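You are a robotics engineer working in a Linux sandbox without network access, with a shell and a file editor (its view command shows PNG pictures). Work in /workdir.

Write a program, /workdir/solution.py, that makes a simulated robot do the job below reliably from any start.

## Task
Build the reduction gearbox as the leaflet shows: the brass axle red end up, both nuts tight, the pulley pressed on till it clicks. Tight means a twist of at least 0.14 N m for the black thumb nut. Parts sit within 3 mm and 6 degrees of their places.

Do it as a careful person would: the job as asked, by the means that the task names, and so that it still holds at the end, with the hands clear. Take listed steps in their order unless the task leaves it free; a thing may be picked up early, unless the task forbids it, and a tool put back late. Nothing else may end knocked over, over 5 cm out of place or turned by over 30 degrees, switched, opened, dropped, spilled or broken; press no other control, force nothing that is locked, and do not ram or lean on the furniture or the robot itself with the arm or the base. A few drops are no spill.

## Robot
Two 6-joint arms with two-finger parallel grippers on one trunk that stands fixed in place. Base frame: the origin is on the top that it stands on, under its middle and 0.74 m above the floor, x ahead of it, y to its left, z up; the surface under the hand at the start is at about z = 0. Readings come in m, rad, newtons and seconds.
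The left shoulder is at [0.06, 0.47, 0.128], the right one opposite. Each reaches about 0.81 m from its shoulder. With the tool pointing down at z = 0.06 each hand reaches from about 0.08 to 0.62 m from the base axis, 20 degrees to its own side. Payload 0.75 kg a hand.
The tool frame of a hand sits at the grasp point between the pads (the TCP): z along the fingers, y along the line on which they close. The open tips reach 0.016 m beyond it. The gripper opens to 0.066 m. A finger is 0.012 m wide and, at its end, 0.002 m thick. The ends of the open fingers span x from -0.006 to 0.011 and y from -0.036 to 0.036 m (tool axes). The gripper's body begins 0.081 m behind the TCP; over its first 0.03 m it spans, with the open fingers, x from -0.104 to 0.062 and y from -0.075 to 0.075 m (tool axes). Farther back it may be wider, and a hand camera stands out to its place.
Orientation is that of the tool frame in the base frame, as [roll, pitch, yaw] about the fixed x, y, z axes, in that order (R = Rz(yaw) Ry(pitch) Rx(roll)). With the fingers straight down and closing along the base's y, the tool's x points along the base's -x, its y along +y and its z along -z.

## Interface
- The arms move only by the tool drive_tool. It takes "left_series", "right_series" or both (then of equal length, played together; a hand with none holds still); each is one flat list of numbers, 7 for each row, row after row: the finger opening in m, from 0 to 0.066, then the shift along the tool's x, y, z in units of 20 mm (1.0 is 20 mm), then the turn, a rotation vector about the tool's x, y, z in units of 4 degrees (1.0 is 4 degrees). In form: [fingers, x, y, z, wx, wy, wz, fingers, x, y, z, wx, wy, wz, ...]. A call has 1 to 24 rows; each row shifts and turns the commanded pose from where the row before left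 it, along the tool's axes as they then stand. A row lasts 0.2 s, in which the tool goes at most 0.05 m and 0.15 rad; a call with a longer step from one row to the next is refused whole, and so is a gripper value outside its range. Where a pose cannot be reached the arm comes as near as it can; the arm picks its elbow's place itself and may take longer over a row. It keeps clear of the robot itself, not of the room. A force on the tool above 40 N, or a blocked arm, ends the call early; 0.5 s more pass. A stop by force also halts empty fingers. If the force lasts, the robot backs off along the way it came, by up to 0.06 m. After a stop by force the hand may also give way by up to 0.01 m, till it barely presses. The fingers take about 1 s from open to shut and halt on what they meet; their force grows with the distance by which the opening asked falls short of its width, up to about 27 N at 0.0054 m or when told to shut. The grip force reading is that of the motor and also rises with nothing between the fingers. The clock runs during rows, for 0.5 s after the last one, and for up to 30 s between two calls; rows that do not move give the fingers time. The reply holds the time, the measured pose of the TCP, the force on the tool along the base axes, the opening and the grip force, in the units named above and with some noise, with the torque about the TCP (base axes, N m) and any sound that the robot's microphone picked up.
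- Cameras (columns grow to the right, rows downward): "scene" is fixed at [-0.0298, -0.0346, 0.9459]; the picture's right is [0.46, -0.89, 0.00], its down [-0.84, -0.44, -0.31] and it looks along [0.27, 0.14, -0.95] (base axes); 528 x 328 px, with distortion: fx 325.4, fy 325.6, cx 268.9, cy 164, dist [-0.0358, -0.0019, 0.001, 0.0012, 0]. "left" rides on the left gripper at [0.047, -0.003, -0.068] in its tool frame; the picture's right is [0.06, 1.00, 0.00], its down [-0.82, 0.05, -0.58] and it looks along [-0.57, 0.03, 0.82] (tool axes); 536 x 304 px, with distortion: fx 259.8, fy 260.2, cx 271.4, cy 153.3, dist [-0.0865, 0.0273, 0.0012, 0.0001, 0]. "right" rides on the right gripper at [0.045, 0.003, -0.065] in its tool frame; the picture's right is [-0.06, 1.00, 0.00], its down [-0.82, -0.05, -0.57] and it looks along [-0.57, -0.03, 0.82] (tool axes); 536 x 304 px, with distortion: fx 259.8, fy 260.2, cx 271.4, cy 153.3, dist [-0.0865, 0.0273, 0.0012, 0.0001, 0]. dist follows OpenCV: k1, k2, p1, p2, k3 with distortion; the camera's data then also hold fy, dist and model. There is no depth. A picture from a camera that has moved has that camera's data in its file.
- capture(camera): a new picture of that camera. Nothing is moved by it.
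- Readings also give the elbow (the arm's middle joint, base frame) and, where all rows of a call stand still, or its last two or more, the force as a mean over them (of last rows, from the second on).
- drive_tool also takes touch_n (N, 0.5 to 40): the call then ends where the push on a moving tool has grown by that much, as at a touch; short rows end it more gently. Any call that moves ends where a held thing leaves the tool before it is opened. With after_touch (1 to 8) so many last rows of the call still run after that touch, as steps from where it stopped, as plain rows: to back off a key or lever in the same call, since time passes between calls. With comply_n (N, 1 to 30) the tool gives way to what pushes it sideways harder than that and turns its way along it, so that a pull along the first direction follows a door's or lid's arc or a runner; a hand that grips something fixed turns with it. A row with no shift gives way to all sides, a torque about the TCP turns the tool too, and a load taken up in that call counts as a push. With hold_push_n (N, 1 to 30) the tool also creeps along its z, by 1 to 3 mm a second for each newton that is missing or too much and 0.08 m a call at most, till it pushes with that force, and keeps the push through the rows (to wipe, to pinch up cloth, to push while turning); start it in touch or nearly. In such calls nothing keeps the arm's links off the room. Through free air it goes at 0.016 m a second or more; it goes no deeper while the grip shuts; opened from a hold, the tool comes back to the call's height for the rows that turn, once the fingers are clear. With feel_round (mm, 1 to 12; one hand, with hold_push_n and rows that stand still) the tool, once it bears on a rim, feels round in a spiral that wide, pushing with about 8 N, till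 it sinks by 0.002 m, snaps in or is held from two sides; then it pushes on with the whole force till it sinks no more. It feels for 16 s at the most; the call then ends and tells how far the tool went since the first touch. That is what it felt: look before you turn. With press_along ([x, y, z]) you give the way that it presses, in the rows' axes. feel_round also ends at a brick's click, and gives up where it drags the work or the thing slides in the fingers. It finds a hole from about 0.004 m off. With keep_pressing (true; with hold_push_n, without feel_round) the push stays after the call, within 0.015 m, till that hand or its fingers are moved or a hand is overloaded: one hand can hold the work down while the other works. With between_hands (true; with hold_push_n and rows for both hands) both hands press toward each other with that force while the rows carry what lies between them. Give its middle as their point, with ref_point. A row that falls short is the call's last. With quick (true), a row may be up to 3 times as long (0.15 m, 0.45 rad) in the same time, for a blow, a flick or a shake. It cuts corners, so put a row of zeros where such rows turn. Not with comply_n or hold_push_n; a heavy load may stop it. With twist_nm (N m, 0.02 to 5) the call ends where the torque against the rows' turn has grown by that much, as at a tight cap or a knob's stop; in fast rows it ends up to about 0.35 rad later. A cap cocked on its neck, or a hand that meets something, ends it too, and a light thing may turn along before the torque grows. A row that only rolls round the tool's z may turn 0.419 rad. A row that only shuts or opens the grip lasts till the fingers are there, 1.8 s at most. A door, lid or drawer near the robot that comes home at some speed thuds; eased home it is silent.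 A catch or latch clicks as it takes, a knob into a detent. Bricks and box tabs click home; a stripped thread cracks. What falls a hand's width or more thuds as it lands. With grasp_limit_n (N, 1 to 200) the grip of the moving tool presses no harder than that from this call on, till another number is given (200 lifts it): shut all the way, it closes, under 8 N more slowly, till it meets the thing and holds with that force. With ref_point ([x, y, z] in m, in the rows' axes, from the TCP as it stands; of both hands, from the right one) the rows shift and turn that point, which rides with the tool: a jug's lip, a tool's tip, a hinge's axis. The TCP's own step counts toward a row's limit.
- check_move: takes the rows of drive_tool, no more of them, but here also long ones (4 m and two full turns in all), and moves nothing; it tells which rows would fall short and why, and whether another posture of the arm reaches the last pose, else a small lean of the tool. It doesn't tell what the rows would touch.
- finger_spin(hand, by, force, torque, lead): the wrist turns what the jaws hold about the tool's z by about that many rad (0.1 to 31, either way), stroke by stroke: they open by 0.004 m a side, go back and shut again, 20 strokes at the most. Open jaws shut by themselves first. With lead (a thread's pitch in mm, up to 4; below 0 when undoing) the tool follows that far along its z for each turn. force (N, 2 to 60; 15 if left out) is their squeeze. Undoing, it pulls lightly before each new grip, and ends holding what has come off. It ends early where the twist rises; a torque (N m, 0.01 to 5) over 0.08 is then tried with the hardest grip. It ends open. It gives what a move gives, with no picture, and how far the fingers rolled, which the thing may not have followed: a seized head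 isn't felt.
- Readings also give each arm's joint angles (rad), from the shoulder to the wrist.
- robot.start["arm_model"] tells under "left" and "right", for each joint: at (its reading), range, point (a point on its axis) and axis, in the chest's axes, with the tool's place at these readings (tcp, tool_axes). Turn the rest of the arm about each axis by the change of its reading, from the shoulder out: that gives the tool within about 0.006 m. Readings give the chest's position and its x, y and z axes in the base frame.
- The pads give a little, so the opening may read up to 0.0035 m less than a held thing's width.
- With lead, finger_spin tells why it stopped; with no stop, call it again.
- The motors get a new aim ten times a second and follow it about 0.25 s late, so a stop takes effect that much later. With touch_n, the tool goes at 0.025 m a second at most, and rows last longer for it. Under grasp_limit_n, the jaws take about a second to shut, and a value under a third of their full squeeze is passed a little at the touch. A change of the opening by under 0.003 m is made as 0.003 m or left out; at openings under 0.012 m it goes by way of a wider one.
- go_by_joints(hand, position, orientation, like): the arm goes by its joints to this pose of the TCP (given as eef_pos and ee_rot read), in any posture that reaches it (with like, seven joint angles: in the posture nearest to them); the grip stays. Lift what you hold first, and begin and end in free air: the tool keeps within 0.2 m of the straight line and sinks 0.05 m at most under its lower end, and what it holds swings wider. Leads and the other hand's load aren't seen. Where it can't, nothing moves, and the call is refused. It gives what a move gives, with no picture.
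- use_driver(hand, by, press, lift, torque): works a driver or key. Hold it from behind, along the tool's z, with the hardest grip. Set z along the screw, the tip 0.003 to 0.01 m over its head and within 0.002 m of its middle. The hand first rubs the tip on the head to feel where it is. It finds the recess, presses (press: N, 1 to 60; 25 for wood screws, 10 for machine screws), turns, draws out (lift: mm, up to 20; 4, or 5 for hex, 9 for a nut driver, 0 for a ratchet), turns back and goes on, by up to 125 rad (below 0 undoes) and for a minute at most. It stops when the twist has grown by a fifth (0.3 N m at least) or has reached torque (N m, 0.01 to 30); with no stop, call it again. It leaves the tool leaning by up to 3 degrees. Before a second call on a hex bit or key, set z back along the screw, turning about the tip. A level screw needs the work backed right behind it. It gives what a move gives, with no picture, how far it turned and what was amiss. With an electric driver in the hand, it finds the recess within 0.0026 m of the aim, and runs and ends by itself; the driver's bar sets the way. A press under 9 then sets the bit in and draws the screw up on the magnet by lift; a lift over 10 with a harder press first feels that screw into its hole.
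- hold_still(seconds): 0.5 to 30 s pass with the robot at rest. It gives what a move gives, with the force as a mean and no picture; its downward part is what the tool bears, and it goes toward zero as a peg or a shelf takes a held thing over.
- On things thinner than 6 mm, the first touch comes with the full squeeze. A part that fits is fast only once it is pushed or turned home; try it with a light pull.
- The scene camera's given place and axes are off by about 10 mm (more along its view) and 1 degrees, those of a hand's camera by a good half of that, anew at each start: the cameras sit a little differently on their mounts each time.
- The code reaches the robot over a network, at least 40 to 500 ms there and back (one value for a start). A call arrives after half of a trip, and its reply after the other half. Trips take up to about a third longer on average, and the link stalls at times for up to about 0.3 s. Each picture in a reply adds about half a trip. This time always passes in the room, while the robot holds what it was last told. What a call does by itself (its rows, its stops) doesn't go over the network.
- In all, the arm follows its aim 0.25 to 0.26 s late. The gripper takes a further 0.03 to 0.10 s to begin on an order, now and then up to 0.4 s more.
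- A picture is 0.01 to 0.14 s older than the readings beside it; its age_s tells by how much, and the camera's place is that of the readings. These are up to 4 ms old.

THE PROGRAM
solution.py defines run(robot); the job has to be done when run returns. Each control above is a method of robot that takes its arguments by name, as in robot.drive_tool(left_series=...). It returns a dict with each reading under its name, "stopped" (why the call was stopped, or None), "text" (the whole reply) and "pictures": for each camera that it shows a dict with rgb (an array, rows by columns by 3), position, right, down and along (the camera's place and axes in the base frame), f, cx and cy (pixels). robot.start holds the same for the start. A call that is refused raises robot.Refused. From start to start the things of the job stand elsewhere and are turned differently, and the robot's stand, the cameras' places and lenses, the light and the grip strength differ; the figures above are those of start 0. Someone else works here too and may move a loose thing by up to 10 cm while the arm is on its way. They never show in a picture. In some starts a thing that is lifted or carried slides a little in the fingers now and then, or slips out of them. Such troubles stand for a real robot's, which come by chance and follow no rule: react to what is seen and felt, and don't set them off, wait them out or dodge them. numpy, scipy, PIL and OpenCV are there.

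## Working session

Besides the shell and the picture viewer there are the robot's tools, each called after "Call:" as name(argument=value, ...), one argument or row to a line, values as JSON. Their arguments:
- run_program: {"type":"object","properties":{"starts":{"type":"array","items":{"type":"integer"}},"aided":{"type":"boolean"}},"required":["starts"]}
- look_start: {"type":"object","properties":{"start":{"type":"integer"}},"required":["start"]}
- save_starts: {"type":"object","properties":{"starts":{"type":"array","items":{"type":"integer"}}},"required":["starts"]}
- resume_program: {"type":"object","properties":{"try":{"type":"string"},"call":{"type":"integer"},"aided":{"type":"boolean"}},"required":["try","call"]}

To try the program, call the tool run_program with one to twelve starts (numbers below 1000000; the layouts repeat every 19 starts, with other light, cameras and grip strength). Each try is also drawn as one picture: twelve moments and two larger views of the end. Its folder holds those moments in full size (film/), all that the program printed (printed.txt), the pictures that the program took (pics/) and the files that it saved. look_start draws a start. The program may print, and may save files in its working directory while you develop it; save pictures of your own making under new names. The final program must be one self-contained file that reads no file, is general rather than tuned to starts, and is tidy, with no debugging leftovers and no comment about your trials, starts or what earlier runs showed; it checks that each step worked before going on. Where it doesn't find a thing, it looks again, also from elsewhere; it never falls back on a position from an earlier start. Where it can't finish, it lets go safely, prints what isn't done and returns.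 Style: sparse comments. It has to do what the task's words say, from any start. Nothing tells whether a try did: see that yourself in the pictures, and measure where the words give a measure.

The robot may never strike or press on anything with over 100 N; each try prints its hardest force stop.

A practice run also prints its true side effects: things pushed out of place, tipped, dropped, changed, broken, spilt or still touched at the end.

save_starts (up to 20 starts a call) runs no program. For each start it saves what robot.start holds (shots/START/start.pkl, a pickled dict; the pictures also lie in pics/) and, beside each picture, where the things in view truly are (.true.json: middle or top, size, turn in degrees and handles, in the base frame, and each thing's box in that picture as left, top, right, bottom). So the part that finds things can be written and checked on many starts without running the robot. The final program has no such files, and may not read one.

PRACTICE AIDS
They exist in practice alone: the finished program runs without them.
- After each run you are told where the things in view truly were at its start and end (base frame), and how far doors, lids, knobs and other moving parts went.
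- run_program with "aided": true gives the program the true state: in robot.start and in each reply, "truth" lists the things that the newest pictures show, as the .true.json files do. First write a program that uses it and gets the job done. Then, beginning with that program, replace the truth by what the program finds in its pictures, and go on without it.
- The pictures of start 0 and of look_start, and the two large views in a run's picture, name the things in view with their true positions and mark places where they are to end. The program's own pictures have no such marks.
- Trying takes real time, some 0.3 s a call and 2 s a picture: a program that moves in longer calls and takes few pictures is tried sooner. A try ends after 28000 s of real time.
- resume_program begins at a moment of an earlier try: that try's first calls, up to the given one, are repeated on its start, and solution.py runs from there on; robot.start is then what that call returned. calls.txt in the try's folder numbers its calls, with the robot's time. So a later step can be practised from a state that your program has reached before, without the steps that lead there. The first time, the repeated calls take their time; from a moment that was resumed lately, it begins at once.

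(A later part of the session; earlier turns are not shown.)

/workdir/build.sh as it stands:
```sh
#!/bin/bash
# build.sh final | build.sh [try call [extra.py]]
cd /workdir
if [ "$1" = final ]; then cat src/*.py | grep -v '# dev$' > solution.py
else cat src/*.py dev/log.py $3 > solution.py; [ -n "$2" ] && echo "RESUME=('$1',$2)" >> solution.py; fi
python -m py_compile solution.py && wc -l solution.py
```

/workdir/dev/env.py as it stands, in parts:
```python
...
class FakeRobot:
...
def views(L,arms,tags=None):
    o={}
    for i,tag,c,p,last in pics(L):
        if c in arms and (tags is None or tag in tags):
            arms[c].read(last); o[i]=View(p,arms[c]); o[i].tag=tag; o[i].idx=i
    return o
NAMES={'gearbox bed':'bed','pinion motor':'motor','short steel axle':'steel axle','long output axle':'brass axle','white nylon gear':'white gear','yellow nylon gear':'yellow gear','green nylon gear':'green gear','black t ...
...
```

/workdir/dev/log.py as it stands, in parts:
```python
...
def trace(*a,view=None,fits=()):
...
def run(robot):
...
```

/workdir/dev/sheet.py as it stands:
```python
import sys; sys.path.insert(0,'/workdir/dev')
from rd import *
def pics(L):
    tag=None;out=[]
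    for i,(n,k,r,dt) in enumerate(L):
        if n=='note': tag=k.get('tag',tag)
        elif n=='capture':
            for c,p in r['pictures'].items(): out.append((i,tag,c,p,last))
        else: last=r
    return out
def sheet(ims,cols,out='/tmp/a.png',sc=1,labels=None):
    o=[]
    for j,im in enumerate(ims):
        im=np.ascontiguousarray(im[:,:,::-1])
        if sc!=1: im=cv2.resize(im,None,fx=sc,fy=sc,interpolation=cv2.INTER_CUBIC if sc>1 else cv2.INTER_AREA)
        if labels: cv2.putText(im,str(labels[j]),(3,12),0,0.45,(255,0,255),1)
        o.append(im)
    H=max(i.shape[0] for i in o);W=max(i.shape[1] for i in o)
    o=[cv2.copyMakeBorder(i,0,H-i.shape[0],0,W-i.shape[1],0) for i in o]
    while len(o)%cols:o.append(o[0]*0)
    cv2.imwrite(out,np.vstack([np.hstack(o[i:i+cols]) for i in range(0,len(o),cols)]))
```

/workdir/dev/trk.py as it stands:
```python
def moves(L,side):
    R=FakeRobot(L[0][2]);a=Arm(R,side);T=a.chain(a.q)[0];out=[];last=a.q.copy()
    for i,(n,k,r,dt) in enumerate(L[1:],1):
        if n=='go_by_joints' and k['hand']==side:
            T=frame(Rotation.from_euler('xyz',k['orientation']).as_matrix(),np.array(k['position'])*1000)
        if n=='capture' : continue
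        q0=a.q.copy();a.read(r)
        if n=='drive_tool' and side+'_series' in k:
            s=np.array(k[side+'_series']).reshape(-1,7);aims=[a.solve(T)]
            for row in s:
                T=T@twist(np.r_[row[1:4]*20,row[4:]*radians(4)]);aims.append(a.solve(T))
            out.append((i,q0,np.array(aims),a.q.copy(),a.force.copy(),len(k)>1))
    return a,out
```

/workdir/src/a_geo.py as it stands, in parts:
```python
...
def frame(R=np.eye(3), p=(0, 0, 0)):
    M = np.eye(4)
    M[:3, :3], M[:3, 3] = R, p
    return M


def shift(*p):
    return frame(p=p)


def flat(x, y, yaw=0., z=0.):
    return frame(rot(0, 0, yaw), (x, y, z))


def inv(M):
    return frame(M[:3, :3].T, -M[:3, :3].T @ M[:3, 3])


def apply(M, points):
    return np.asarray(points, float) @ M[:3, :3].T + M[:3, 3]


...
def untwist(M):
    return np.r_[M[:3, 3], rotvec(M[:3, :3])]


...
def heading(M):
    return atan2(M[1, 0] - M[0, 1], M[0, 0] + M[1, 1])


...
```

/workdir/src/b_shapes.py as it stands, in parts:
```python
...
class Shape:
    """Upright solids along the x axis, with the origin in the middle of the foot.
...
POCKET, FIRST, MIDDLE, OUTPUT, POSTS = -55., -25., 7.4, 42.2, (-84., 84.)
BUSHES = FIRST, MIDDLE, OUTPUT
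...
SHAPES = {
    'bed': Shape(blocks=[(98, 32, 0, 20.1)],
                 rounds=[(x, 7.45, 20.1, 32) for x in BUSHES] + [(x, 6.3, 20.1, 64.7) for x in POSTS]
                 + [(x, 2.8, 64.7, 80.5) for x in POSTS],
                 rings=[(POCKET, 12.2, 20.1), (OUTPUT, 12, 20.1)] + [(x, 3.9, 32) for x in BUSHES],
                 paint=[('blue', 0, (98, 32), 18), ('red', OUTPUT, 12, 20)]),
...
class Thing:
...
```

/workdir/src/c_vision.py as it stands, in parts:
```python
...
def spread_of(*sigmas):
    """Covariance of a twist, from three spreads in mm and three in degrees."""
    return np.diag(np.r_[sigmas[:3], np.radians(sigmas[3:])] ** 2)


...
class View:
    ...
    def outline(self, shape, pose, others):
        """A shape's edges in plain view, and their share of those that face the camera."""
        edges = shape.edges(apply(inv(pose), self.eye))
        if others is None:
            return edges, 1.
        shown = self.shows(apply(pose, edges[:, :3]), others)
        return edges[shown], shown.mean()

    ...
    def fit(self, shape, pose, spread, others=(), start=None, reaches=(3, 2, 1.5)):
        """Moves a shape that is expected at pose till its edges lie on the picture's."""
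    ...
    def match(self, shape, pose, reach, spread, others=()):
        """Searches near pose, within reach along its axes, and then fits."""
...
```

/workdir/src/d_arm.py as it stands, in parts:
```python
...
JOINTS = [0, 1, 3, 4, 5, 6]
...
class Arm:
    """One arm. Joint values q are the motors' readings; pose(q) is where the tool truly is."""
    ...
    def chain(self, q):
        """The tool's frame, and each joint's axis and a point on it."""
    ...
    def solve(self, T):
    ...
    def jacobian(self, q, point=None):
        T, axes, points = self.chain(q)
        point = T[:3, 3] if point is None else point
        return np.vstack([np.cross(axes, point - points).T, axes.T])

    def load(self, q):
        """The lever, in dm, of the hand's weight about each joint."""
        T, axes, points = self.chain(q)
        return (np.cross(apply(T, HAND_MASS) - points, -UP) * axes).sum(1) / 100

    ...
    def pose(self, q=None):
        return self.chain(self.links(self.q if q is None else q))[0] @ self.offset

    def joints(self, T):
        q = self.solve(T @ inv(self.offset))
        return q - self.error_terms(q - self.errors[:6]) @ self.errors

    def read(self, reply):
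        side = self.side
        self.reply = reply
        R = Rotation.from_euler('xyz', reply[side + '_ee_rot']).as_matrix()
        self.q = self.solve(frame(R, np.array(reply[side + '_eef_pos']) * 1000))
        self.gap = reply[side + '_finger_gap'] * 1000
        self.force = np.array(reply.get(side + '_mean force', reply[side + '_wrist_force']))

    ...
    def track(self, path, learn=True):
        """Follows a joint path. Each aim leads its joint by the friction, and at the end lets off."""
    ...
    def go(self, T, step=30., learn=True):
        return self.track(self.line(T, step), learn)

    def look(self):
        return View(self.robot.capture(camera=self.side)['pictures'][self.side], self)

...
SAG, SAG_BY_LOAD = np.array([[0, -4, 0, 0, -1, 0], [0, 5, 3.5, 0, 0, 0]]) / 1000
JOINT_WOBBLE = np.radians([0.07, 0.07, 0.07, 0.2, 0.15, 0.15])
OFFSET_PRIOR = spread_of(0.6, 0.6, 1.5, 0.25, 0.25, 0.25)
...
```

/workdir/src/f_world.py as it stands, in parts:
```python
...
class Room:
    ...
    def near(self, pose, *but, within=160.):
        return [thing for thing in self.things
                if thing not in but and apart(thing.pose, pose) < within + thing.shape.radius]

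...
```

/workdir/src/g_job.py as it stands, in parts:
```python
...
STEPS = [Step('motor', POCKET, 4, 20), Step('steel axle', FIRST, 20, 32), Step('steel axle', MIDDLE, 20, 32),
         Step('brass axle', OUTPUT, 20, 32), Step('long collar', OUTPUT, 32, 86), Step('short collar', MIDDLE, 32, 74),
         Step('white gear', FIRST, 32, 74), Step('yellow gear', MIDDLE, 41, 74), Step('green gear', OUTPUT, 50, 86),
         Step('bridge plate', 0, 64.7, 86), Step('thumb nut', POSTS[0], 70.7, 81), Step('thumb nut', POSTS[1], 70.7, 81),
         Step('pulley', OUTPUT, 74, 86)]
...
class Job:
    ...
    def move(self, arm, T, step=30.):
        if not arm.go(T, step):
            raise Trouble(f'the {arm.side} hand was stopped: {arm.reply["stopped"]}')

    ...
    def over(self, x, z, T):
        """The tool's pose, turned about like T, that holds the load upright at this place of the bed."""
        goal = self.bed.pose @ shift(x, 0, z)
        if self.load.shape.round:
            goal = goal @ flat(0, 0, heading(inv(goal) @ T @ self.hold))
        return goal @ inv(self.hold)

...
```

```bash
cd /workdir && python - <<'E'
exec(open('dev/env.py').read())
L=load('012_start6/');R=FakeRobot(L[0][2]);a=Arm(R,'left')
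D=[]
for n,k,r,dt in L:
    if n=='capture': continue
    a.read(r); j=np.array(r['left_joint angles'])[JOINTS]*a.signs
    D.append((a.q-j)*1000)
D=np.array(D);print(D.mean(0),D.std(0));print(D[5:14])
print([r['left_joint angles'] for n,k,r,dt in L[5:14] if n!='capture'])
print([r['left_ee_rot'] for n,k,r,dt in L[5:14] if n!='capture'])
print([r['left_eef_pos'] for n,k,r,dt in L[5:14] if n!='capture'])
E
```

```text
[-0.3  -0.27  0.38  0.11 -0.67 -1.41] [0.62 0.88 0.98 0.71 1.17 1.04]
[[-0.87  0.32 -0.25  0.41  0.52 -1.46]
 [-0.87  0.32  0.08  0.41  0.19 -1.46]
 [-0.87  0.32 -0.25  0.41  0.52 -1.46]
 [-0.39  0.66  1.51  0.41  0.42 -0.98]
 [-0.39  0.66  1.18  0.41  0.75 -0.98]
 [-0.39 -0.99  0.94  0.41  0.65 -2.98]
 [-0.39 -0.99  0.61  0.41  0.98 -2.98]
 [-0.39 -0.99  0.61  0.41  0.98 -2.98]
 [-0.39 -0.99  0.61  0.41  0.98 -2.98]]
[[0.0, -0.499, 0.0, 2.068, 0.002, 1.569, 0.0], [0.0, -0.499, 0.0, 2.068, 0.002, 1.569, 0.0], [0.0, -0.499, 0.0, 2.068, 0.002, 1.569, 0.0], [0.0, -0.499, 0.0, 2.066, 0.002, 1.569, 0.0], [0.0, -0.499, 0.0, 2.066, 0.002, 1.569, 0.0]]
[[-3.14, 0.003, -3.141], [-3.14, 0.003, -3.141], [-3.14, 0.003, -3.141], [-3.14, 0.003, -3.141], [-3.14, 0.003, -3.141]]
[[0.2695, 0.4696, 0.2208], [0.2695, 0.4696, 0.2207], [0.2695, 0.4696, 0.2208], [0.2696, 0.4697, 0.2208], [0.2696, 0.4697, 0.2209]]
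```

```bash
cd /workdir && python - <<'E'
p='src/d_arm.py'; s=open(p).read()
s=s.replace('''    def look(self):''','''    def creep(self, T, point, learn=True):
        """A small move that brings a point of the tool where T has it. The heavy joints stick,
        so they only go downward or far, and the wrist makes up for the rest."""
        goal = self.joints(T)
        J = self.jacobian(goal, apply(T, point))
        step = goal - self.q
        sinks = (step * np.linalg.solve(J, [0, 0, -1, 0, 0, 0]) > 1e-6) & (np.arange(6) > 0)
        goal = np.where(sinks | (abs(step) > STICKY), goal, self.q)
        miss = apply(T, point) - apply(self.pose(goal), point)
        goal[3:5] += np.linalg.solve(J[:2, 3:5], miss[:2])
        return self.track([goal], learn)

    def look(self):''')
s=s.replace("JOINT_WOBBLE =","STICKY = np.array([4, 5, 5, 0, 0, 6]) / 1000\nJOINT_WOBBLE =")
open(p,'w').write(s)
E
cat > /tmp/x.py <<'E'
def main(job):
    arm=job.arms[1]; rng=np.random.default_rng(0); step=STEPS[0]; T=arm.pose(); np.set_printoptions(precision=2)
    for k in range(12):
        d=shift(*rng.uniform(-1,1,2),0)@shift(*(rng.uniform(-60,60,2) if k>3 else (0,0)),60 if k>3 else 0)
        job.move(arm,d@job.over(step.x,60,T),20)
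        job.move(arm,d@job.over(step.x,34,T),12)
        e=[];d=shift(*rng.uniform(-.7,.7,2),0)@d
        for z in (31.5,29,27,25,23):
            G=d@job.over(step.x,z,T)
            if k%3==2: arm.go(G,4)
            else: arm.creep(G,job.hold[:3,3])
            e.append((arm.pose()@job.hold-G@job.hold)[:3,3])
        e=np.array(e)
        trace('go' if k%3==2 else 'creep','x',e[:,0],'y',e[:,1],'z',e[:,2],'tilt',np.degrees(untwist(inv(G)@arm.pose())[3:]))
    trace(arm.sag*1000,arm.band)
E
./build.sh 012_start6 92 /tmp/x.py
```

```text
1302 solution.py
```

Call:
resume_program(
  try="012_start6",
  call=92,
)

```text
start 6: the program ran to its end; ended at 294 s after 84 calls; force stops 0; side effects: gb motor is still touched; picture: runs/014_start6/film.png
truly, at the start (base frame, m): gearbox bed middle [0.16, 0.133, 0.041], turned 117.0 degrees; pinion motor middle [0.283, -0.013, 0.018], turned -123.0 degrees; long collar middle [0.305, 0.04, 0.009], turned -62.0 degrees; white nylon gear middle [0.331, 0.097, 0.008], turned 73.0 degrees; yellow nylon gear middle [0.401, 0.218, 0.008], turned 174.0 degrees; green nylon gear middle [0.444, 0.393, 0.007], turned -30.0 degrees; bridge plate middle [0.415, 0.05, 0.015], turned -90.0 degrees; black thumb nut middle [0.27, 0.097, 0.006], turned 92.0 degrees; black thumb nut middle [0.23, -0.023, 0.006], turned 108.0 degrees; output pulley middle [0.47, 0.101, 0.007], turned 11.0 degrees; drive wheel middle [0.365, -0.41, 0.03], turned 90.0 degrees; robot chassis middle [0.31, -0.56, 0.042], turned -90.0 degrees; brass thumb nut middle [0.41, -0.34, 0.008], turned -90.0 degrees; tall spacer middle [0.345, -0.335, 0.014], turned -90.0 degrees; yellow drive motor middle [0.245, -0.415, 0.011], turned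 -90.0 degrees; brass thumb nut middle [0.41, -0.284, 0.008], turned -90.0 degrees
truly, at the end (base frame, m): gearbox bed middle [0.16, 0.133, 0.041], turned 117.0 degrees; long collar middle [0.305, 0.04, 0.009], turned -62.0 degrees; white nylon gear middle [0.331, 0.097, 0.008], turned 73.0 degrees; yellow nylon gear middle [0.401, 0.218, 0.008], turned 174.0 degrees; green nylon gear middle [0.444, 0.393, 0.007], turned -30.0 degrees; bridge plate middle [0.415, 0.05, 0.015], turned -90.0 degrees; black thumb nut middle [0.23, -0.023, 0.006], turned 108.0 degrees; output pulley middle [0.47, 0.101, 0.007], turned 11.0 degrees; robot chassis middle [0.31, -0.56, 0.042], turned -90.0 degrees; yellow drive motor middle [0.245, -0.415, 0.011], turned -90.0 degrees; drive wheel middle [0.365, -0.41, 0.03], turned 90.0 degrees; tall spacer middle [0.345, -0.335, 0.014], turned -90.0 degrees; long battery cell middle [0.273, -0.315, 0.012], turned -90.0 degrees; long battery cell middle [0.227, -0.315, 0.012], turned -90.0 degrees; brass thumb nut middle [0.41, -0.34, 0.008], turned -90.0 degrees; tall spacer middle [0.345, -0.285, 0.014], turned -90.0 degrees
[99] creep x [-0.09  1.78  1.16  0.38  0.8 ] y [-0.33 -1.15  1.1  -0.24 -1.55] z [0.78 0.69 0.39 0.48 0.58] tilt [-0.03 -0.26  0.2 ]
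[106] creep x [-0.45  0.5   0.5   0.21  0.88] y [-1.74 -0.78 -0.45  0.24 -1.88] z [ 0.67  0.47  0.09 -0.63  1.65] tilt [ 0.1  -0.6  -0.31]
[113] go x [ 0.87 -0.6  -1.1   0.32 -0.61] y [-1.04 -1.98  1.66 -0.88  1.86] z [ 0.79  0.57 -0.2   0.37 -0.41] tilt [-0.02  0.26 -0.08]
[120] creep x [-0.05 -0.53  0.03  0.14 -0.23] y [-0.79  1.93 -0.37 -0.46 -0.07] z [ 0.68 -0.71 -2.2  -0.1   1.1 ] tilt [ 0.17  0.03 -0.42]
[127] creep x [ 0.11 -0.2  -0.08 -0.14 -0.36] y [-1.93  1.29 -0.56  1.05  0.21] z [ 0.24  0.16  0.45 -1.26 -0.84] tilt [0.2  0.04 0.09]
[134] go x [-0.55 -0.06  0.61  0.31 -0.69] y [-1.24 -1.19  1.09 -0.93  0.43] z [ 0.66  0.85 -0.42  1.76 -1.32] tilt [ 0.06  0.19 -0.02]
[141] creep x [ 0.74 -0.02 -0.22 -0.66 -0.21] y [-0.49 -0.4   0.4  -0.03 -0.93] z [ 0.07  0.19 -0.62 -0.71  1.08] tilt [ 0.12 -0.21 -0.19]
[148] creep x [ 0.83 -0.89  0.02  0.53  0.47] y [ 0.21  1.22 -0.03  0.4  -0.78] z [ 0.79  0.03 -0.28  0.32  0.32] tilt [-0.17 -0.07  0.2 ]
[155] go x [ 0.28  0.39  0.2  -0.38  0.8 ] y [ 0.37  0.3   0.74 -0.05  0.32] z [-0.89  0.1  -0.78 -0.3   0.5 ] tilt [-0.04  0.01  0.1 ]
[162] creep x [ 1.02 -0.3  -0.4   0.37 -0.51] y [-0.88  0.24 -0.95  0.76 -0.51] z [ 0.84 -0.04 -0.33  0.28  0.56] tilt [ 0.1  -0.15 -0.09]
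[169] creep x [ 0.35  0.51  0.22 -0.23  0.24] y [ 0.97  0.97 -1.37  0.58 -0.73] z [-1.68  0.02  0.32 -0.27  0.11] tilt [-0.09 -0.23  0.03]
[176] go x [ 0.02 -0.44 -0.06  0.36  0.26] y [ 2.15 -0.57 -0.19 -0.36 -1.3 ] z [-0.11 -0.52  0.29  1.48  0.38] tilt [ 0.01 -0.34  0.2 ]
[176] [ 1.75 -0.1   0.34 -0.54 -1.96  0.71] [0.96 0.9  0.88 0.99 1.25 0.77]
```

```bash
cd /workdir && python - <<'E'
exec(open('dev/env.py').read());exec(open('dev/trk.py').read())
L=load('012_start6/')[:93]+load('014_start6/')[1:]
a,M=moves(L,'left')
np.set_printoptions(precision=1,formatter={'float':lambda v:f'{v:6.1f}'})
for i,q0,aims,q,F,sp in M:
    if not 93<=i<=134: continue
    print(i,len(aims)-1,'lead-q0',(aims[-2]-q0)[:5]*1000,'dq',(q-q0)[:5]*1000,'q-lead',(q-aims[-2])[:5]*1000, 'q-rest',(q-aims[-1])[:5]*1000)
E
```

```text
93 5 lead-q0 [   2.1  -86.9  -85.2   10.9  126.4] dq [   1.1  -61.3  -59.2   10.2  119.8] q-lead [  -1.1   25.6   25.9   -0.7   -6.5] q-rest [  -1.1   12.5   18.5    1.9   -3.7]
94 6 lead-q0 [   0.9   39.1   31.8   -6.5  -80.1] dq [   0.3   46.1   34.8   -4.0  -78.7] q-lead [  -0.6    7.0    3.0    2.5    1.4] q-rest [  -0.6   19.0   10.8    0.6   -1.5]
95 3 lead-q0 [   1.8   -4.3    2.4   -9.7  -10.0] dq [  -0.1    0.7    6.0   -8.4   -8.0] q-lead [  -1.9    5.0    3.5    1.3    2.0] q-rest [  -1.9   16.3   12.1   -0.8   -1.2]
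96 3 lead-q0 [   1.8   -0.4    1.2    3.4  -10.6] dq [   2.5    7.2   -0.5    2.7   -7.9] q-lead [   0.8    7.5   -1.7   -0.7    2.7] q-rest [   0.8   19.0    7.1    1.2   -0.7]
97 3 lead-q0 [  -7.3  -17.0    8.3    6.2   -9.7] dq [   0.2   -0.6    9.2   -0.1   -4.6] q-lead [   7.6   16.4    0.8   -6.3    5.1] q-rest [   4.2   16.4   10.4   -4.6    1.5]
98 3 lead-q0 [ -11.4   -2.2    1.8    9.4  -13.0] dq [  -5.4    3.9    1.9    5.2   -9.2] q-lead [   6.0    6.0    0.1   -4.2    3.9] q-rest [   1.7   17.1    9.6   -1.7   -0.1]
99 3 lead-q0 [  -1.5   -2.3    3.2   -2.0   -9.9] dq [   0.1    5.1    0.1   -0.1   -8.2] q-lead [   1.5    7.3   -3.1    2.0    1.7] q-rest [   1.5   18.6    6.4   -0.4   -2.3]
100 5 lead-q0 [   6.6  -88.7  -69.6    0.8  119.8] dq [   0.7  -66.7  -44.8   -0.4  114.6] q-lead [  -5.9   22.1   24.8   -1.1   -5.3] q-rest [  -1.5   11.1   14.5   -1.1   -1.6]
101 6 lead-q0 [   7.7   38.8   38.1    0.9  -82.8] dq [   6.4   43.8   42.9   -1.6  -77.5] q-lead [  -1.3    5.0    4.8   -2.5    5.2] q-rest [   3.6   14.6   15.7   -2.5    1.5]
102 3 lead-q0 [  -1.8   -1.9  -13.4   -6.3  -14.5] dq [  -1.5    3.8   -2.9   -6.7  -12.4] q-lead [   0.3    5.8   10.5   -0.4    2.2] q-rest [   0.3   15.4   10.5   -3.1   -2.0]
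103 3 lead-q0 [  -1.8   -2.4    4.0    9.4   -9.2] dq [   0.1    4.1    4.0    5.9   -5.6] q-lead [   1.9    6.5    0.0   -3.5    3.6] q-rest [   1.9   16.0   10.3   -1.1   -0.2]
104 3 lead-q0 [  -1.8   -4.0    5.0   -1.8  -10.3] dq [   1.3    5.5    0.7   -2.2   -2.0] q-lead [   3.0    9.5   -4.3   -0.4    8.2] q-rest [   3.0   18.8    6.4   -2.6    4.3]
105 3 lead-q0 [  -1.8  -17.1   10.7   -1.7  -17.6] dq [  -1.2   -0.4   11.3    2.1  -15.1] q-lead [   0.6   16.7    0.6    3.9    2.6] q-rest [   0.6   16.7   12.0    1.8   -2.1]
106 3 lead-q0 [  -1.8   -4.9  -10.5   -3.9   -6.2] dq [   0.4    0.2   -0.6   -1.1   -8.6] q-lead [   2.2    5.2    9.9    2.8   -2.4] q-rest [   2.2   13.8    9.9    0.2   -6.5]
107 5 lead-q0 [  -9.9  -75.6  -82.7    6.4  127.8] dq [  -6.7  -51.6  -59.0    5.1  121.3] q-lead [   3.2   24.0   23.7   -1.3   -6.5] q-rest [  -1.1   14.7   12.3    1.4   -3.4]
108 6 lead-q0 [   6.2   31.7   42.8   -4.8  -80.7] dq [   5.3   34.5   50.4   -3.8  -84.6] q-lead [  -0.9    2.9    7.6    1.0   -4.0] q-rest [   2.9   12.0   18.9   -1.5   -7.1]
109 3 lead-q0 [  -7.1    5.4  -32.3    4.7   -0.3] dq [  -0.4   12.1  -14.0    1.3    1.9] q-lead [   6.8    6.6   18.2   -3.4    2.2] q-rest [   3.3   16.4    8.1   -1.3   -0.4]
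110 3 lead-q0 [  -7.9   -4.6    8.4    1.7  -13.0] dq [  -5.0    2.2    7.5    1.7  -14.8] q-lead [   2.9    6.9   -1.0    0.0   -1.9] q-rest [  -0.8   16.1    8.2    0.0   -5.2]
111 3 lead-q0 [   5.7   -4.4    6.1   -0.0   -2.8] dq [   1.0    1.6    7.1    1.2    3.2] q-lead [  -4.7    6.1    1.0    1.2    5.9] q-rest [  -1.5   15.1   10.6    1.2    3.0]
112 3 lead-q0 [   6.2   -2.6    1.4   -3.5  -16.6] dq [   3.1    3.0    2.1   -3.7  -16.8] q-lead [  -3.0    5.5    0.7   -0.2   -0.2] q-rest [   0.5   14.6   10.2   -2.5   -4.2]
113 3 lead-q0 [  -1.0   -1.8    2.2    5.3   -3.5] dq [  -1.2    1.9    7.1    2.4   -0.1] q-lead [  -0.3    3.7    4.9   -2.9    3.4] q-rest [  -0.3   12.9   14.4   -0.9   -0.0]
114 5 lead-q0 [   0.1  -72.3  -91.4    0.8  118.7] dq [   1.9  -46.1  -68.9    1.1  115.0] q-lead [   1.8   26.2   22.5    0.3   -3.7] q-rest [   1.8   16.6   13.3    0.3    0.1]
115 6 lead-q0 [  -5.4   28.9   39.9   -2.4  -85.0] dq [   0.2   34.7   42.3   -1.0  -84.9] q-lead [   5.6    5.8    2.4    1.4    0.1] q-rest [   2.1   15.9   11.4   -0.5   -3.5]
116 3 lead-q0 [  -1.1   -0.9    0.1   -5.3   -5.1] dq [  -1.4    4.3    1.2   -2.7   -4.3] q-lead [  -0.3    5.2    1.1    2.6    0.9] q-rest [  -0.3   15.2   10.3    0.6   -2.3]
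117 3 lead-q0 [  -1.1   -0.9    3.8    3.8   -8.4] dq [   1.3    2.1   11.2   -0.8   -7.2] q-lead [   2.4    3.0    7.4   -4.6    1.2] q-rest [   2.4   13.1   16.8   -2.4   -1.9]
118 3 lead-q0 [  -1.1    1.7  -13.9    0.8  -11.9] dq [  -0.9   10.4   -1.6    1.0  -11.9] q-lead [   0.2    8.6   12.4    0.2    0.1] q-rest [   0.2   19.2   12.4    0.2   -3.1]
119 3 lead-q0 [  -1.1  -16.7   -3.5    1.7   -1.9] dq [   0.2    0.2   -0.7   -0.0    0.5] q-lead [   1.3   16.9    2.9   -1.7    2.3] q-rest [   1.3   16.9   11.4   -1.7   -0.7]
120 3 lead-q0 [  -1.1   -5.8    1.7    1.3   -9.0] dq [   0.5    0.0    3.0   -2.3   -2.9] q-lead [   1.6    5.8    1.4   -3.5    6.1] q-rest [   1.6   15.4   10.3   -3.5    2.8]
121 8 lead-q0 [ -72.5 -134.8 -214.9   16.4  303.8] dq [ -68.7 -104.3 -198.3   14.0  296.3] q-lead [   3.8   30.5   16.6   -2.4   -7.5] q-rest [   0.0   20.6    6.7    0.2   -3.5]
122 6 lead-q0 [   0.4    9.3   66.4   -3.2  -81.5] dq [   0.2   16.8   67.2   -1.8  -75.9] q-lead [  -0.2    7.5    0.8    1.4    5.6] q-rest [  -0.2   18.2    9.6   -1.0    1.1]
123 3 lead-q0 [  -0.6   -3.9    3.1   -3.2  -14.8] dq [  -0.6    5.5    0.9   -2.3  -14.4] q-lead [   0.0    9.4   -2.2    0.9    0.4] q-rest [   0.0   20.2    6.6   -1.4   -4.6]
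124 3 lead-q0 [  -0.6  -19.3    9.6    4.9   -5.3] dq [  -0.2    0.3    7.7    2.5    2.9] q-lead [   0.4   19.6   -1.9   -2.4    8.3] q-rest [   0.4   19.6    7.4   -0.2    4.0]
125 3 lead-q0 [  -0.6   -6.6    6.6    0.1  -18.8] dq [  -0.1    2.5    3.2   -1.2  -12.6] q-lead [   0.4    9.0   -3.4   -1.4    6.1] q-rest [   0.4   19.4    6.0   -1.4    0.9]
126 3 lead-q0 [  -0.6   -7.1    8.7    1.6  -12.5] dq [   0.4   -1.1   14.5    0.8  -13.4] q-lead [   0.9    6.0    5.8   -0.8   -0.9] q-rest [   0.9   16.4   15.4   -0.8   -6.2]
127 3 lead-q0 [  -0.6   -1.8  -10.8    0.1   -7.0] dq [   0.6    5.5   -2.0   -3.1   -1.4] q-lead [   1.2    7.3    8.7   -3.2    5.6] q-rest [   1.2   18.3    8.7   -3.2    1.4]
128 6 lead-q0 [  92.3    6.8 -169.7   -8.3  140.7] dq [  90.7   11.9 -146.4   -8.1  130.6] q-lead [  -1.6    5.1   23.2    0.2  -10.2] q-rest [   1.9   16.3   14.7   -1.9   -5.3]
129 6 lead-q0 [  -6.2   16.8   54.2    4.2  -79.5] dq [  -1.0   21.9   58.6    5.2  -75.1] q-lead [   5.2    5.1    4.4    1.0    4.4] q-rest [   1.8   16.8   13.4    2.9   -1.1]
130 3 lead-q0 [   3.6   -3.5    2.4   -6.6  -13.8] dq [   0.3    1.7    4.7   -6.2  -11.8] q-lead [  -3.2    5.2    2.3    0.4    2.1] q-rest [   0.2   17.1   11.1   -0.9   -3.7]
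131 3 lead-q0 [   4.1   -2.9    4.4    2.8   -8.7] dq [   0.1    0.9    6.9    1.9  -10.0] q-lead [  -3.9    3.8    2.5   -0.9   -1.3] q-rest [  -0.3   15.6   11.7    0.1   -6.8]
132 3 lead-q0 [   4.7   -0.8    2.1   -0.2   -2.4] dq [   3.3    4.9    3.7   -0.0    2.4] q-lead [  -1.4    5.8    1.6    0.2    4.8] q-rest [   2.4   17.9   10.8    0.2   -0.1]
133 3 lead-q0 [  -7.0  -16.7    3.3   -0.2  -14.1] dq [  -2.4    0.5   -0.8    0.2   -6.8] q-lead [   4.6   17.2   -4.1    0.5    7.3] q-rest [   1.1   17.2    5.2    0.5    1.7]
134 3 lead-q0 [  -1.0   -3.4   12.3   -0.5  -16.0] dq [  -0.5    3.7   12.3   -1.3  -10.8] q-lead [   0.4    7.0   -0.0   -0.8    5.2] q-rest [   0.4   18.8   10.2   -0.8   -0.8]
```

```bash
cd /workdir && python - <<'E'
exec(open('dev/env.py').read());exec(open('dev/trk.py').read())
L=load('012_start6/')[:93]+load('014_start6/')[1:]
a,M=moves(L,'left')
np.set_printoptions(precision=1,formatter={'float':lambda v:f'{v:7.1f}'})
for i,q0,aims,q,F,sp in M:
    if not 101<=i<=127: continue
    r=L[i][2]; j=np.array(r['left_joint angles'])[JOINTS]*a.signs
    tick=2*pi/4096
    print(i,'ticks',np.round(j/tick).astype(int),'q',q/tick,'lead',aims[-2]/tick, (a.chain(np.round(j/tick)*tick)[0]-a.chain(q)[0])[:3,3])
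E
```

```text
101 ticks [-818  127 1214   -2  632   65] q [ -818.0   127.6  1214.7    -3.7   630.7    65.5] lead [ -817.1   124.3  1211.6    -2.0   627.2    62.6] [    0.4     0.1     0.6]
102 ticks [-818  130 1214   -9  623   61] q [ -818.9   130.1  1212.8    -8.1   622.6    59.2] lead [ -819.1   126.3  1206.0    -7.8   621.2    56.7] [    0.1     0.8    -0.5]
103 ticks [-818  132 1216   -5  619   61] q [ -818.9   132.7  1215.4    -4.2   619.0    59.0] lead [ -820.1   128.5  1215.4    -1.9   616.6    57.5] [    0.2     0.3     0.2]
104 ticks [-818  136 1216   -6  618   61] q [ -818.0   136.4  1215.9    -5.6   617.6    60.7] lead [ -820.0   130.2  1218.7    -5.4   612.3    57.3] [   -0.1     0.1     0.2]
105 ticks [-818  136 1223   -6  609   61] q [ -818.8   136.1  1223.3    -4.3   607.8    59.2] lead [ -819.2   125.2  1222.9    -6.8   606.2    59.0] [    0.0     0.2     0.1]
106 ticks [-818  136 1223   -6  603   61] q [ -818.5   136.2  1222.9    -5.0   602.2    59.9] lead [ -820.0   132.9  1216.4    -6.8   603.8    57.4] [   -0.0     0.3     0.1]
107 ticks [-823  104 1183   -1  683   58] q [ -822.9   102.6  1184.4    -1.6   681.3    57.9] lead [ -825.0    87.0  1168.9    -0.8   685.5    57.4] [    0.1    -0.1    -0.3]
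108 ticks [-819  125 1216   -3  628   61] q [ -819.5   125.1  1217.2    -4.1   626.1    59.7] lead [ -818.9   123.2  1212.3    -4.8   628.7    58.9] [    0.6     0.1     0.5]
109 ticks [-819  133 1209   -3  628   61] q [ -819.7   133.0  1208.1    -3.3   627.3    59.0] lead [ -824.1   128.7  1196.2    -1.1   625.9    57.9] [    0.3     0.8    -0.4]
110 ticks [-823  134 1213   -2  618   59] q [ -823.0   134.4  1213.0    -2.2   617.7    58.9] lead [ -824.8   130.0  1213.6    -2.2   618.9    59.1] [   -0.0     0.1     0.2]
111 ticks [-823  136 1218   -1  620   59] q [ -822.3   135.5  1217.6    -1.4   619.7    59.2] lead [ -819.3   131.5  1216.9    -2.2   615.9    59.7] [   -0.4     0.2    -0.5]
112 ticks [-820  138 1218   -3  610   59] q [ -820.3   137.4  1219.0    -3.8   608.7    60.0] lead [ -818.3   133.8  1218.5    -3.7   608.9    58.7] [    0.4     0.0     0.0]
113 ticks [-820  139 1224   -3  609   59] q [ -821.1   138.6  1223.6    -2.3   608.7    58.4] lead [ -820.9   136.3  1220.4    -0.4   606.4    58.7] [    0.4     0.5    -0.4]
114 ticks [-820  108 1179   -1  684   59] q [ -819.8   108.6  1178.7    -1.5   683.6    59.0] lead [ -821.0    91.5  1164.1    -1.7   686.0    59.6] [   -0.0     0.2     0.2]
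115 ticks [-820  132 1206   -1  629   59] q [ -819.7   131.2  1206.3    -2.2   628.2    59.6] lead [ -823.4   127.4  1204.7    -3.1   628.2    58.5] [    0.1     0.2    -0.4]
116 ticks [-820  133 1209   -5  626   58] q [ -820.6   134.0  1207.1    -4.0   625.5    57.1] lead [ -820.4   130.6  1206.3    -5.7   624.9    58.5] [   -0.2     1.1    -0.3]
117 ticks [-820  136 1214   -5  621   58] q [ -819.8   135.3  1214.4    -4.5   620.8    58.3] lead [ -821.3   133.4  1209.5    -1.5   620.0    56.1] [   -0.2    -0.1    -0.3]
118 ticks [-820  141 1214   -3  613   58] q [ -820.4   142.1  1213.3    -3.9   613.0    57.4] lead [ -820.5   136.5  1205.3    -4.0   613.0    57.3] [    0.4     0.4     0.4]
119 ticks [-820  141 1214   -3  613   58] q [ -820.3   142.2  1212.9    -3.9   613.3    57.5] lead [ -821.1   131.2  1211.0    -2.8   611.8    56.3] [    0.3     0.5     0.3]
120 ticks [-820  142 1215   -5  612   58] q [ -820.0   142.2  1214.9    -5.3   611.5    57.4] lead [ -821.0   138.4  1214.0    -3.0   607.5    56.4] [   -0.0     0.2     0.1]
121 ticks [-864   74 1085    3  806   15] q [ -864.7    74.2  1085.6     3.8   804.6    14.3] lead [ -867.2    54.3  1074.8     5.4   809.5    11.8] [    0.2     0.2     0.4]
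122 ticks [-864   85 1130    3  756   15] q [ -864.6    85.2  1129.4     2.6   755.2    14.7] lead [ -864.5    80.3  1128.9     1.7   751.5    12.9] [    0.4     0.6    -0.2]
123 ticks [-864   89 1130    1  748   15] q [ -865.0    88.8  1130.0     1.1   745.8    14.9] lead [ -865.0    82.6  1131.4     0.5   745.5    13.6] [    0.4     0.8    -0.2]
124 ticks [-864   89 1136    3  748   15] q [ -865.1    89.0  1135.0     2.7   747.7    14.1] lead [ -865.4    76.2  1136.2     4.3   742.3    13.8] [    0.6     0.7    -0.5]
125 ticks [-864   90 1138    1  739   15] q [ -865.2    90.6  1137.1     1.9   739.4    14.3] lead [ -865.5    84.7  1139.3     2.8   735.4    13.1] [    0.4     0.4    -0.0]
126 ticks [-864   90 1146    3  731   15] q [ -865.0    89.9  1146.5     2.5   730.7    15.6] lead [ -865.6    86.0  1142.8     3.0   731.3    13.3] [    0.8     0.0     0.2]
127 ticks [-864   93 1146    1  729   15] q [ -864.6    93.5  1145.2     0.5   729.8    15.6] lead [ -865.3    88.7  1139.5     2.5   726.1    14.5] [    0.5     0.3    -0.1]
```

```bash
cd /workdir && python - <<'E'
import cv2,numpy as np
ims=[cv2.imread(f'runs/012_start6/v{i:04d}.jpg')[:480,200:900] for i in (85,89)]
cv2.imwrite('/tmp/a.png',cv2.resize(np.clip(np.hstack(ims)*1.3,0,255).astype(np.uint8),None,fx=1.3,fy=1.3,interpolation=cv2.INTER_CUBIC))
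E
```

```text
(no output)
```

View /tmp/a.png

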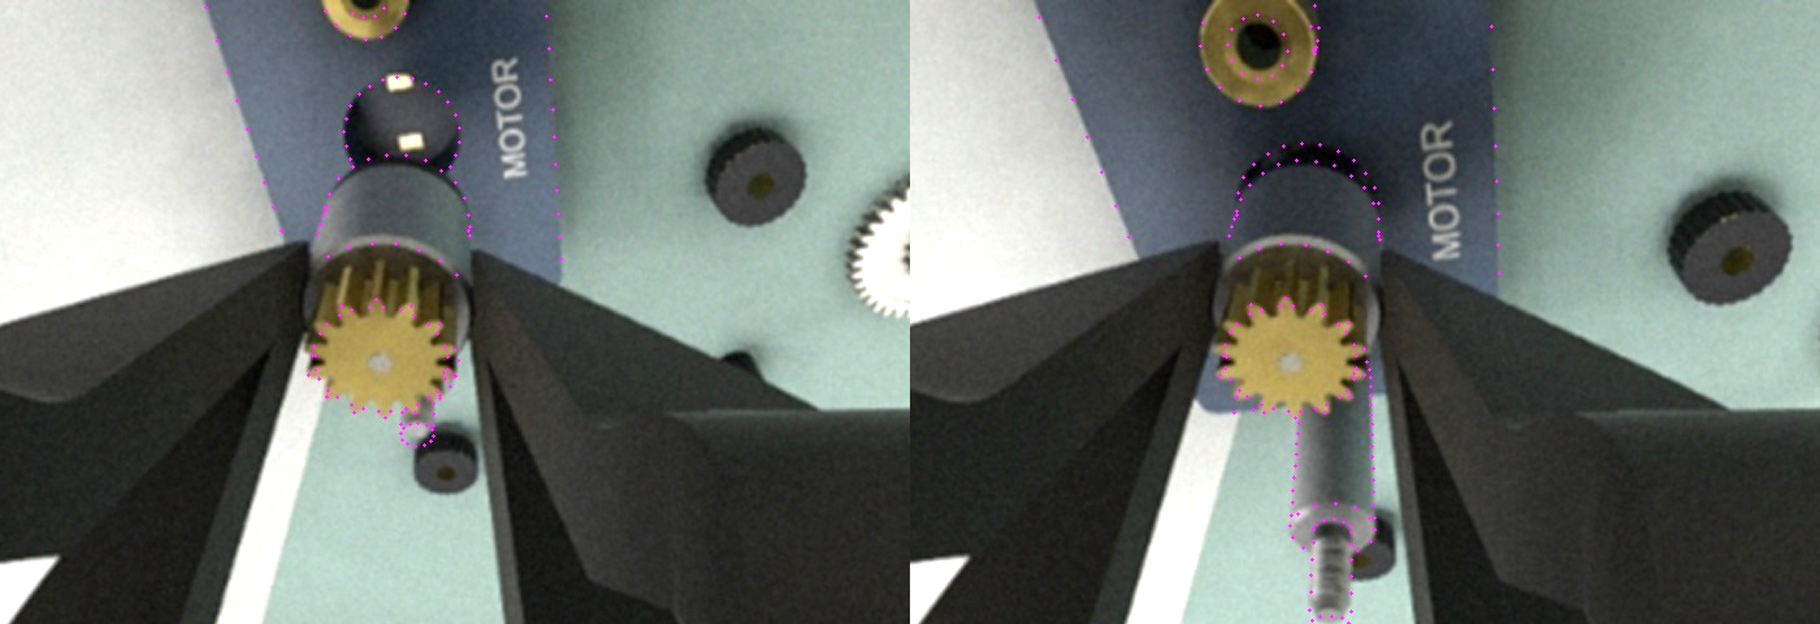

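```bash
cd /workdir && cat >> dev/env.py <<'E'
import pickle as _pk
def loadjob(run,call=None):
    class _U(_pk.Unpickler):
        def persistent_load(s,p): return None if p[0]=='robot' else SHAPES[p[1]] if p[0]=='shape' else globals()[p[1]]
    fs=sorted(glob.glob(f'/workdir/runs/{run}*/ck_{"*" if call is None else "%04d"%call}_*.pkl'))
    return _U(open(fs[0],'rb')).load()
def jobviews(run):
    job=loadjob(run);L=load(run.rstrip('/')+'/');return job,L,views(L,{a.side:a for a in job.arms})
def tr(L,i,kind):
    return [(np.array(t['centre'])*1000,t['foot_top_z'][0]*1000,t['tilt']) for t in L[i][2].get('truth') or [] if NAMES.get(t['name'],t['name'])==kind]
E
python - <<'E'
exec(open('dev/env.py').read())
job,L,V=jobviews('012_start6')
bed=job.bed
print(bed.pose[:3,3],np.degrees(heading(bed.pose)))
for i in (71,74,76,78,81,85,87,89,97):
    v=V[i];c,foot,tilt=tr(L,i,'motor')[0]
    P=flat(c[0],c[1],0,foot)
    P=v.tool@frame(v.tool[:3,:3].T,(4.9,0,36.2)) if i>78 else P
    f=v.match(SHAPES['motor'],P,(3,3,3),spread_of(4,4,4,1,1,5))
    s=f'{i} tool z {v.tool[2,3]:.1f} true foot {foot:.0f} diff {v.tool[2,3]-foot:.1f} | fit foot {f.pose[2,3]:.1f} sup {f.support:.2f} xy {f.pose[:2,3]} true {c[:2]}'
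    if i>=85:
        m=Thing('motor',f.pose)
        g=v.match(bed.shape,bed.pose,(3,3,3),spread_of(4,4,4,.3,.3,1),[m]); s+=f' bed {untwist(inv(bed.pose)@g.pose)*[1,1,1,57,57,57]} {g.support:.2f}'
    print(s)
E
```

```text
[157.29 133.35   0.  ] 117.04714887099423
71 tool z 131.3 true foot 0 diff 131.3 | fit foot -4.9 sup 0.57 xy [279.78 -15.64] true [283. -13.]
74 tool z 63.3 true foot 0 diff 63.3 | fit foot -0.3 sup 0.69 xy [279.75 -14.  ] true [283. -13.]
76 tool z 43.7 true foot 0 diff 43.7 | fit foot 1.0 sup 0.74 xy [279.44 -13.6 ] true [283. -13.]
78 tool z 37.9 true foot 0 diff 37.9 | fit foot 0.4 sup 0.68 xy [279.91 -15.5 ] true [283. -13.]
81 tool z 66.5 true foot 29 diff 37.5 | fit foot 30.1 sup 0.82 xy [279.34 -13.58] true [283. -13.]
85 tool z 98.8 true foot 62 diff 36.8 | fit foot 61.6 sup 0.76 xy [182.91  84.04] true [186.  85.] bed [ 0.73  0.33  1.71  0.11 -0.06 -0.01] 0.70
87 tool z 68.4 true foot 32 diff 36.4 | fit foot 30.9 sup 0.77 xy [181.08  82.6 ] true [184.  84.] bed [ 1.02  0.35  2.4   0.12 -0.   -0.04] 0.61
89 tool z 63.4 true foot 27 diff 36.4 | fit foot 26.0 sup 0.80 xy [182.03  83.63] true [185.  85.] bed [0.74 0.48 2.24 0.1  0.07 0.01] 0.63
97 tool z 56.8 true foot 20 diff 36.8 | fit foot 19.3 sup 0.79 xy [182.    82.11] true [185.  83.] bed [ 0.66  0.55  2.34  0.21  0.11 -0.1 ] 0.63
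```

```bash
cd /workdir && python - <<'E'
exec(open('dev/env.py').read())
job,L,V=jobviews('012_start6')
bed=job.bed
G={'block':Shape(blocks=[(98,32,0,20.1)]),'bush':Shape(rounds=[(x,7.45,20.1,32) for x in BUSHES]),'post':Shape(rounds=[(x,6.3,20.1,64.7) for x in POSTS]+[(x,2.8,64.7,80.5) for x in POSTS]),
 'pocket':Shape(cores=[(0,1,0,1)],rings=[(POCKET,12.2,20.1)])}
for i,v in V.items():
    if v.arm.side!='left' or i>97: continue
    oth=[Thing('motor',v.tool@frame(v.tool[:3,:3].T,(4.9,0,36.8)))] if i>78 else []
    if v.outline(bed.shape,bed.pose,oth)[1]<0.15: continue
    g=v.match(bed.shape,bed.pose,(3,3,3),spread_of(4,4,4,.3,.3,1),oth)
    s=f'{i} d {norm(v.eye-bed.pose[:3,3]):.0f} seen {g.seen:.2f} z {g.pose[2,3]:.1f}±{np.sqrt(g.spread[2,2]):.1f} |'
    for k,sh in G.items():
        f=v.fit(sh,g.pose,spread_of(4,4,4,.1,.1,.3),oth+[Thing('bed',g.pose)],reaches=(2,1.5,1.5))
        s+=f' {k} {f.pose[2,3]:5.1f}±{np.sqrt(f.spread[2,2]):.1f}'
    print(s)
E
```

```text
33 d 360 seen 0.74 z 2.0±0.7 | block   2.0±4.0 bush   2.0±4.0 post   2.0±4.0 pocket   2.0±4.0
35 d 295 seen 0.95 z 1.9±0.5 | block   1.9±4.0 bush   1.9±4.0 post   1.9±4.0 pocket   1.9±4.0
37 d 309 seen 0.69 z 1.3±0.4 | block   1.3±4.0 bush   1.3±4.0 post   1.3±4.0 pocket   1.3±4.0
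52 d 212 seen 0.47 z 0.7±0.4 | block   0.7±4.0 bush   0.7±4.0 post   0.7±4.0 pocket   0.7±4.0
54 d 212 seen 0.78 z 1.1±0.2 | block   1.1±4.0 bush   1.1±4.0 post   1.1±4.0 pocket   1.1±4.0
56 d 211 seen 0.56 z 0.6±0.4 | block   0.6±4.0 bush   0.6±4.0 post   0.6±4.0 pocket   0.6±4.0
58 d 211 seen 0.51 z 1.4±0.3 | block   1.4±4.0 bush   1.4±4.0 post   1.4±4.0 pocket   1.4±4.0
60 d 211 seen 0.52 z 0.7±0.4 | block   0.7±4.0 bush   0.7±4.0 post   0.7±4.0 pocket   0.7±4.0
85 d 165 seen 0.17 z 1.7±0.3 | block   1.7±4.0 bush   1.7±4.0 post   1.7±4.0 pocket   1.7±4.0
87 d 134 seen 0.27 z 2.4±0.3 | block   2.4±4.0 bush   2.4±4.0 post   2.4±4.0 pocket   2.4±4.0
89 d 129 seen 0.30 z 2.2±0.3 | block   2.2±4.0 bush   2.2±4.0 post   2.2±4.0 pocket   2.2±4.0
97 d 123 seen 0.31 z 2.3±0.2 | block   2.3±4.0 bush   2.3±4.0 post   2.3±4.0 pocket   2.3±4.0
```

```bash
cd /workdir && python - <<'E'
exec(open('dev/env.py').read())
job,L,V=jobviews('012_start6')
bed=job.bed
class Sub:
    def __init__(s,f): s.f=f
    def edges(s,eye):
        e=bed.shape.edges(eye); return e[s.f(e)]
rb=lambda e:np.min([np.hypot(e[:,0]-x,e[:,1]) for x in BUSHES],0)
G={'top':Sub(lambda e:(abs(e[:,1])>31)&(e[:,2]>10)),'bushtop':Sub(lambda e:(abs(rb(e)-7.45)<.1)&(e[:,2]>31.9)),'bushin':Sub(lambda e:(rb(e)<4)),'post':Sub(lambda e:(abs(abs(e[:,0])-84)<7)&(abs(e[:,1])<8)),
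 'pocket':Sub(lambda e:abs(np.hypot(e[:,0]-POCKET,e[:,1])-12.2)<.1)}
for i,v in V.items():
    if v.arm.side!='left' or i>97: continue
    oth=[Thing('motor',v.tool@frame(v.tool[:3,:3].T,(4.9,0,36.8)))] if i>78 else []
    if v.outline(bed.shape,bed.pose,oth)[1]<0.15: continue
    g=v.match(bed.shape,bed.pose,(3,3,3),spread_of(4,4,4,.3,.3,1),oth)
    s=f'{i} d {norm(v.eye-bed.pose[:3,3]):.0f} seen {g.seen:.2f} z {g.pose[2,3]:.1f}±{np.sqrt(g.spread[2,2]):.1f} |'
    for k,sh in G.items():
        if len(sh.edges(apply(inv(g.pose),v.eye)))<6: continue
        f=v.fit(sh,g.pose,spread_of(4,4,4,.1,.1,.3),oth,reaches=(2,1.5,1.5))
        s+=f' {k} {f.pose[2,3]:5.1f}±{np.sqrt(f.spread[2,2]):.1f}'
    print(s)
print({k:L[85][2]['pictures']['left'][k] for k in('f','fy','cx','cy','dist')})
for t in job.room.things:
    zs=[]
    for i,v in V.items():
        if v.arm.side=='left' and i<70 and t.shape.paint and norm(v.eye-t.pose[:3,3])<330:
            oth=job.room.near(t.pose,t)
            if v.outline(t.shape,t.pose,oth)[1]>.6:
                f=v.match(t.shape,t.pose,(2,2,0),spread_of(4,4,4,.3,.3,3),oth)
                if f.support>.55: zs.append((f.pose[2,3]-t.pose[2,3],np.sqrt(f.spread[2,2])))
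    print(t.kind,[f'{a:.1f}±{b:.1f}' for a,b in zs])
E
```

```text
33 d 360 seen 0.74 z 2.0±0.7 | top   1.0±0.8 bushtop   2.6±1.0 bushin   0.7±1.2 post   1.0±2.0 pocket   1.1±2.7
35 d 295 seen 0.95 z 1.9±0.5 | top   1.6±1.5 bushtop   2.0±0.7 bushin   2.0±0.9 post   2.5±0.4 pocket   1.6±2.9
37 d 309 seen 0.69 z 1.3±0.4 | top   0.6±0.6 bushtop   0.6±2.2 bushin   0.3±3.5 post   1.7±0.3 pocket   0.7±3.0
52 d 212 seen 0.47 z 0.7±0.4 | top   0.9±0.8 bushtop   0.5±0.6 bushin   1.3±0.7 post   4.3±1.6 pocket   0.7±4.0
54 d 212 seen 0.78 z 1.1±0.2 | top   1.4±0.6 bushtop   0.8±0.3 bushin   0.9±0.4 post   1.4±0.2 pocket   3.0±1.3
56 d 211 seen 0.56 z 0.6±0.4 | top   0.5±0.4 bushtop   0.4±0.7 bushin   1.4±0.8 post  -0.1±0.9 pocket   0.4±2.1
58 d 211 seen 0.51 z 1.4±0.3 | top   1.3±0.4 bushtop   1.2±0.9 bushin   1.6±1.0 post  -2.5±1.1 pocket   1.1±1.6
60 d 211 seen 0.52 z 0.7±0.4 | top   0.6±0.6 bushtop   0.4±0.5 bushin   1.3±1.0 post   2.6±1.1 pocket   0.7±4.0
85 d 165 seen 0.17 z 1.7±0.3 | top   1.9±0.5 bushtop   3.0±2.8 bushin   1.7±4.0 post   2.0±2.0 pocket   3.1±1.1
87 d 134 seen 0.27 z 2.4±0.3 | top   1.7±0.4 bushtop   4.3±1.0 bushin  10.5±1.4 post   2.3±0.5 pocket   3.5±1.2
89 d 129 seen 0.30 z 2.2±0.3 | top   1.5±0.4 bushtop   3.8±1.0 bushin  11.7±1.0 post   3.0±0.4 pocket   3.6±1.7
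97 d 123 seen 0.31 z 2.3±0.2 | top   1.8±0.4 bushtop   4.0±0.9 bushin  11.6±0.8 post   3.0±0.4 pocket   5.4±0.8
{'f': 259.8, 'fy': 260.2, 'cx': 271.4, 'cy': 153.3, 'dist': array([-0.09,  0.03,  0.  ,  0.  ,  0.  ])}
bed ['1.9±0.5', '1.3±0.4', '1.1±0.2']
bridge plate ['1.0±0.5', '0.9±0.4']
rack ['-3.3±1.2', '-0.9±0.9', '-1.3±1.0']
green gear ['1.7±1.3']
yellow gear ['0.3±1.0', '-0.0±0.7']
pulley ['-4.7±1.3', '-4.4±1.1']
white gear ['-3.6±1.5', '1.6±0.8', '1.9±0.9']
thumb nut ['-0.5±2.1', '-0.4±1.2']
thumb nut ['-0.3±2.3', '-1.7±1.8', '-1.8±1.4', '-2.6±1.1']
short collar ['-2.6±2.5', '-1.1±2.5', '-2.2±2.3']
long collar ['-3.4±2.9', '-5.4±2.1', '-6.2±1.5']
motor ['-1.4±1.1', '-1.1±1.6', '-1.9±1.5']
steel axle []
steel axle []
brass axle []
```

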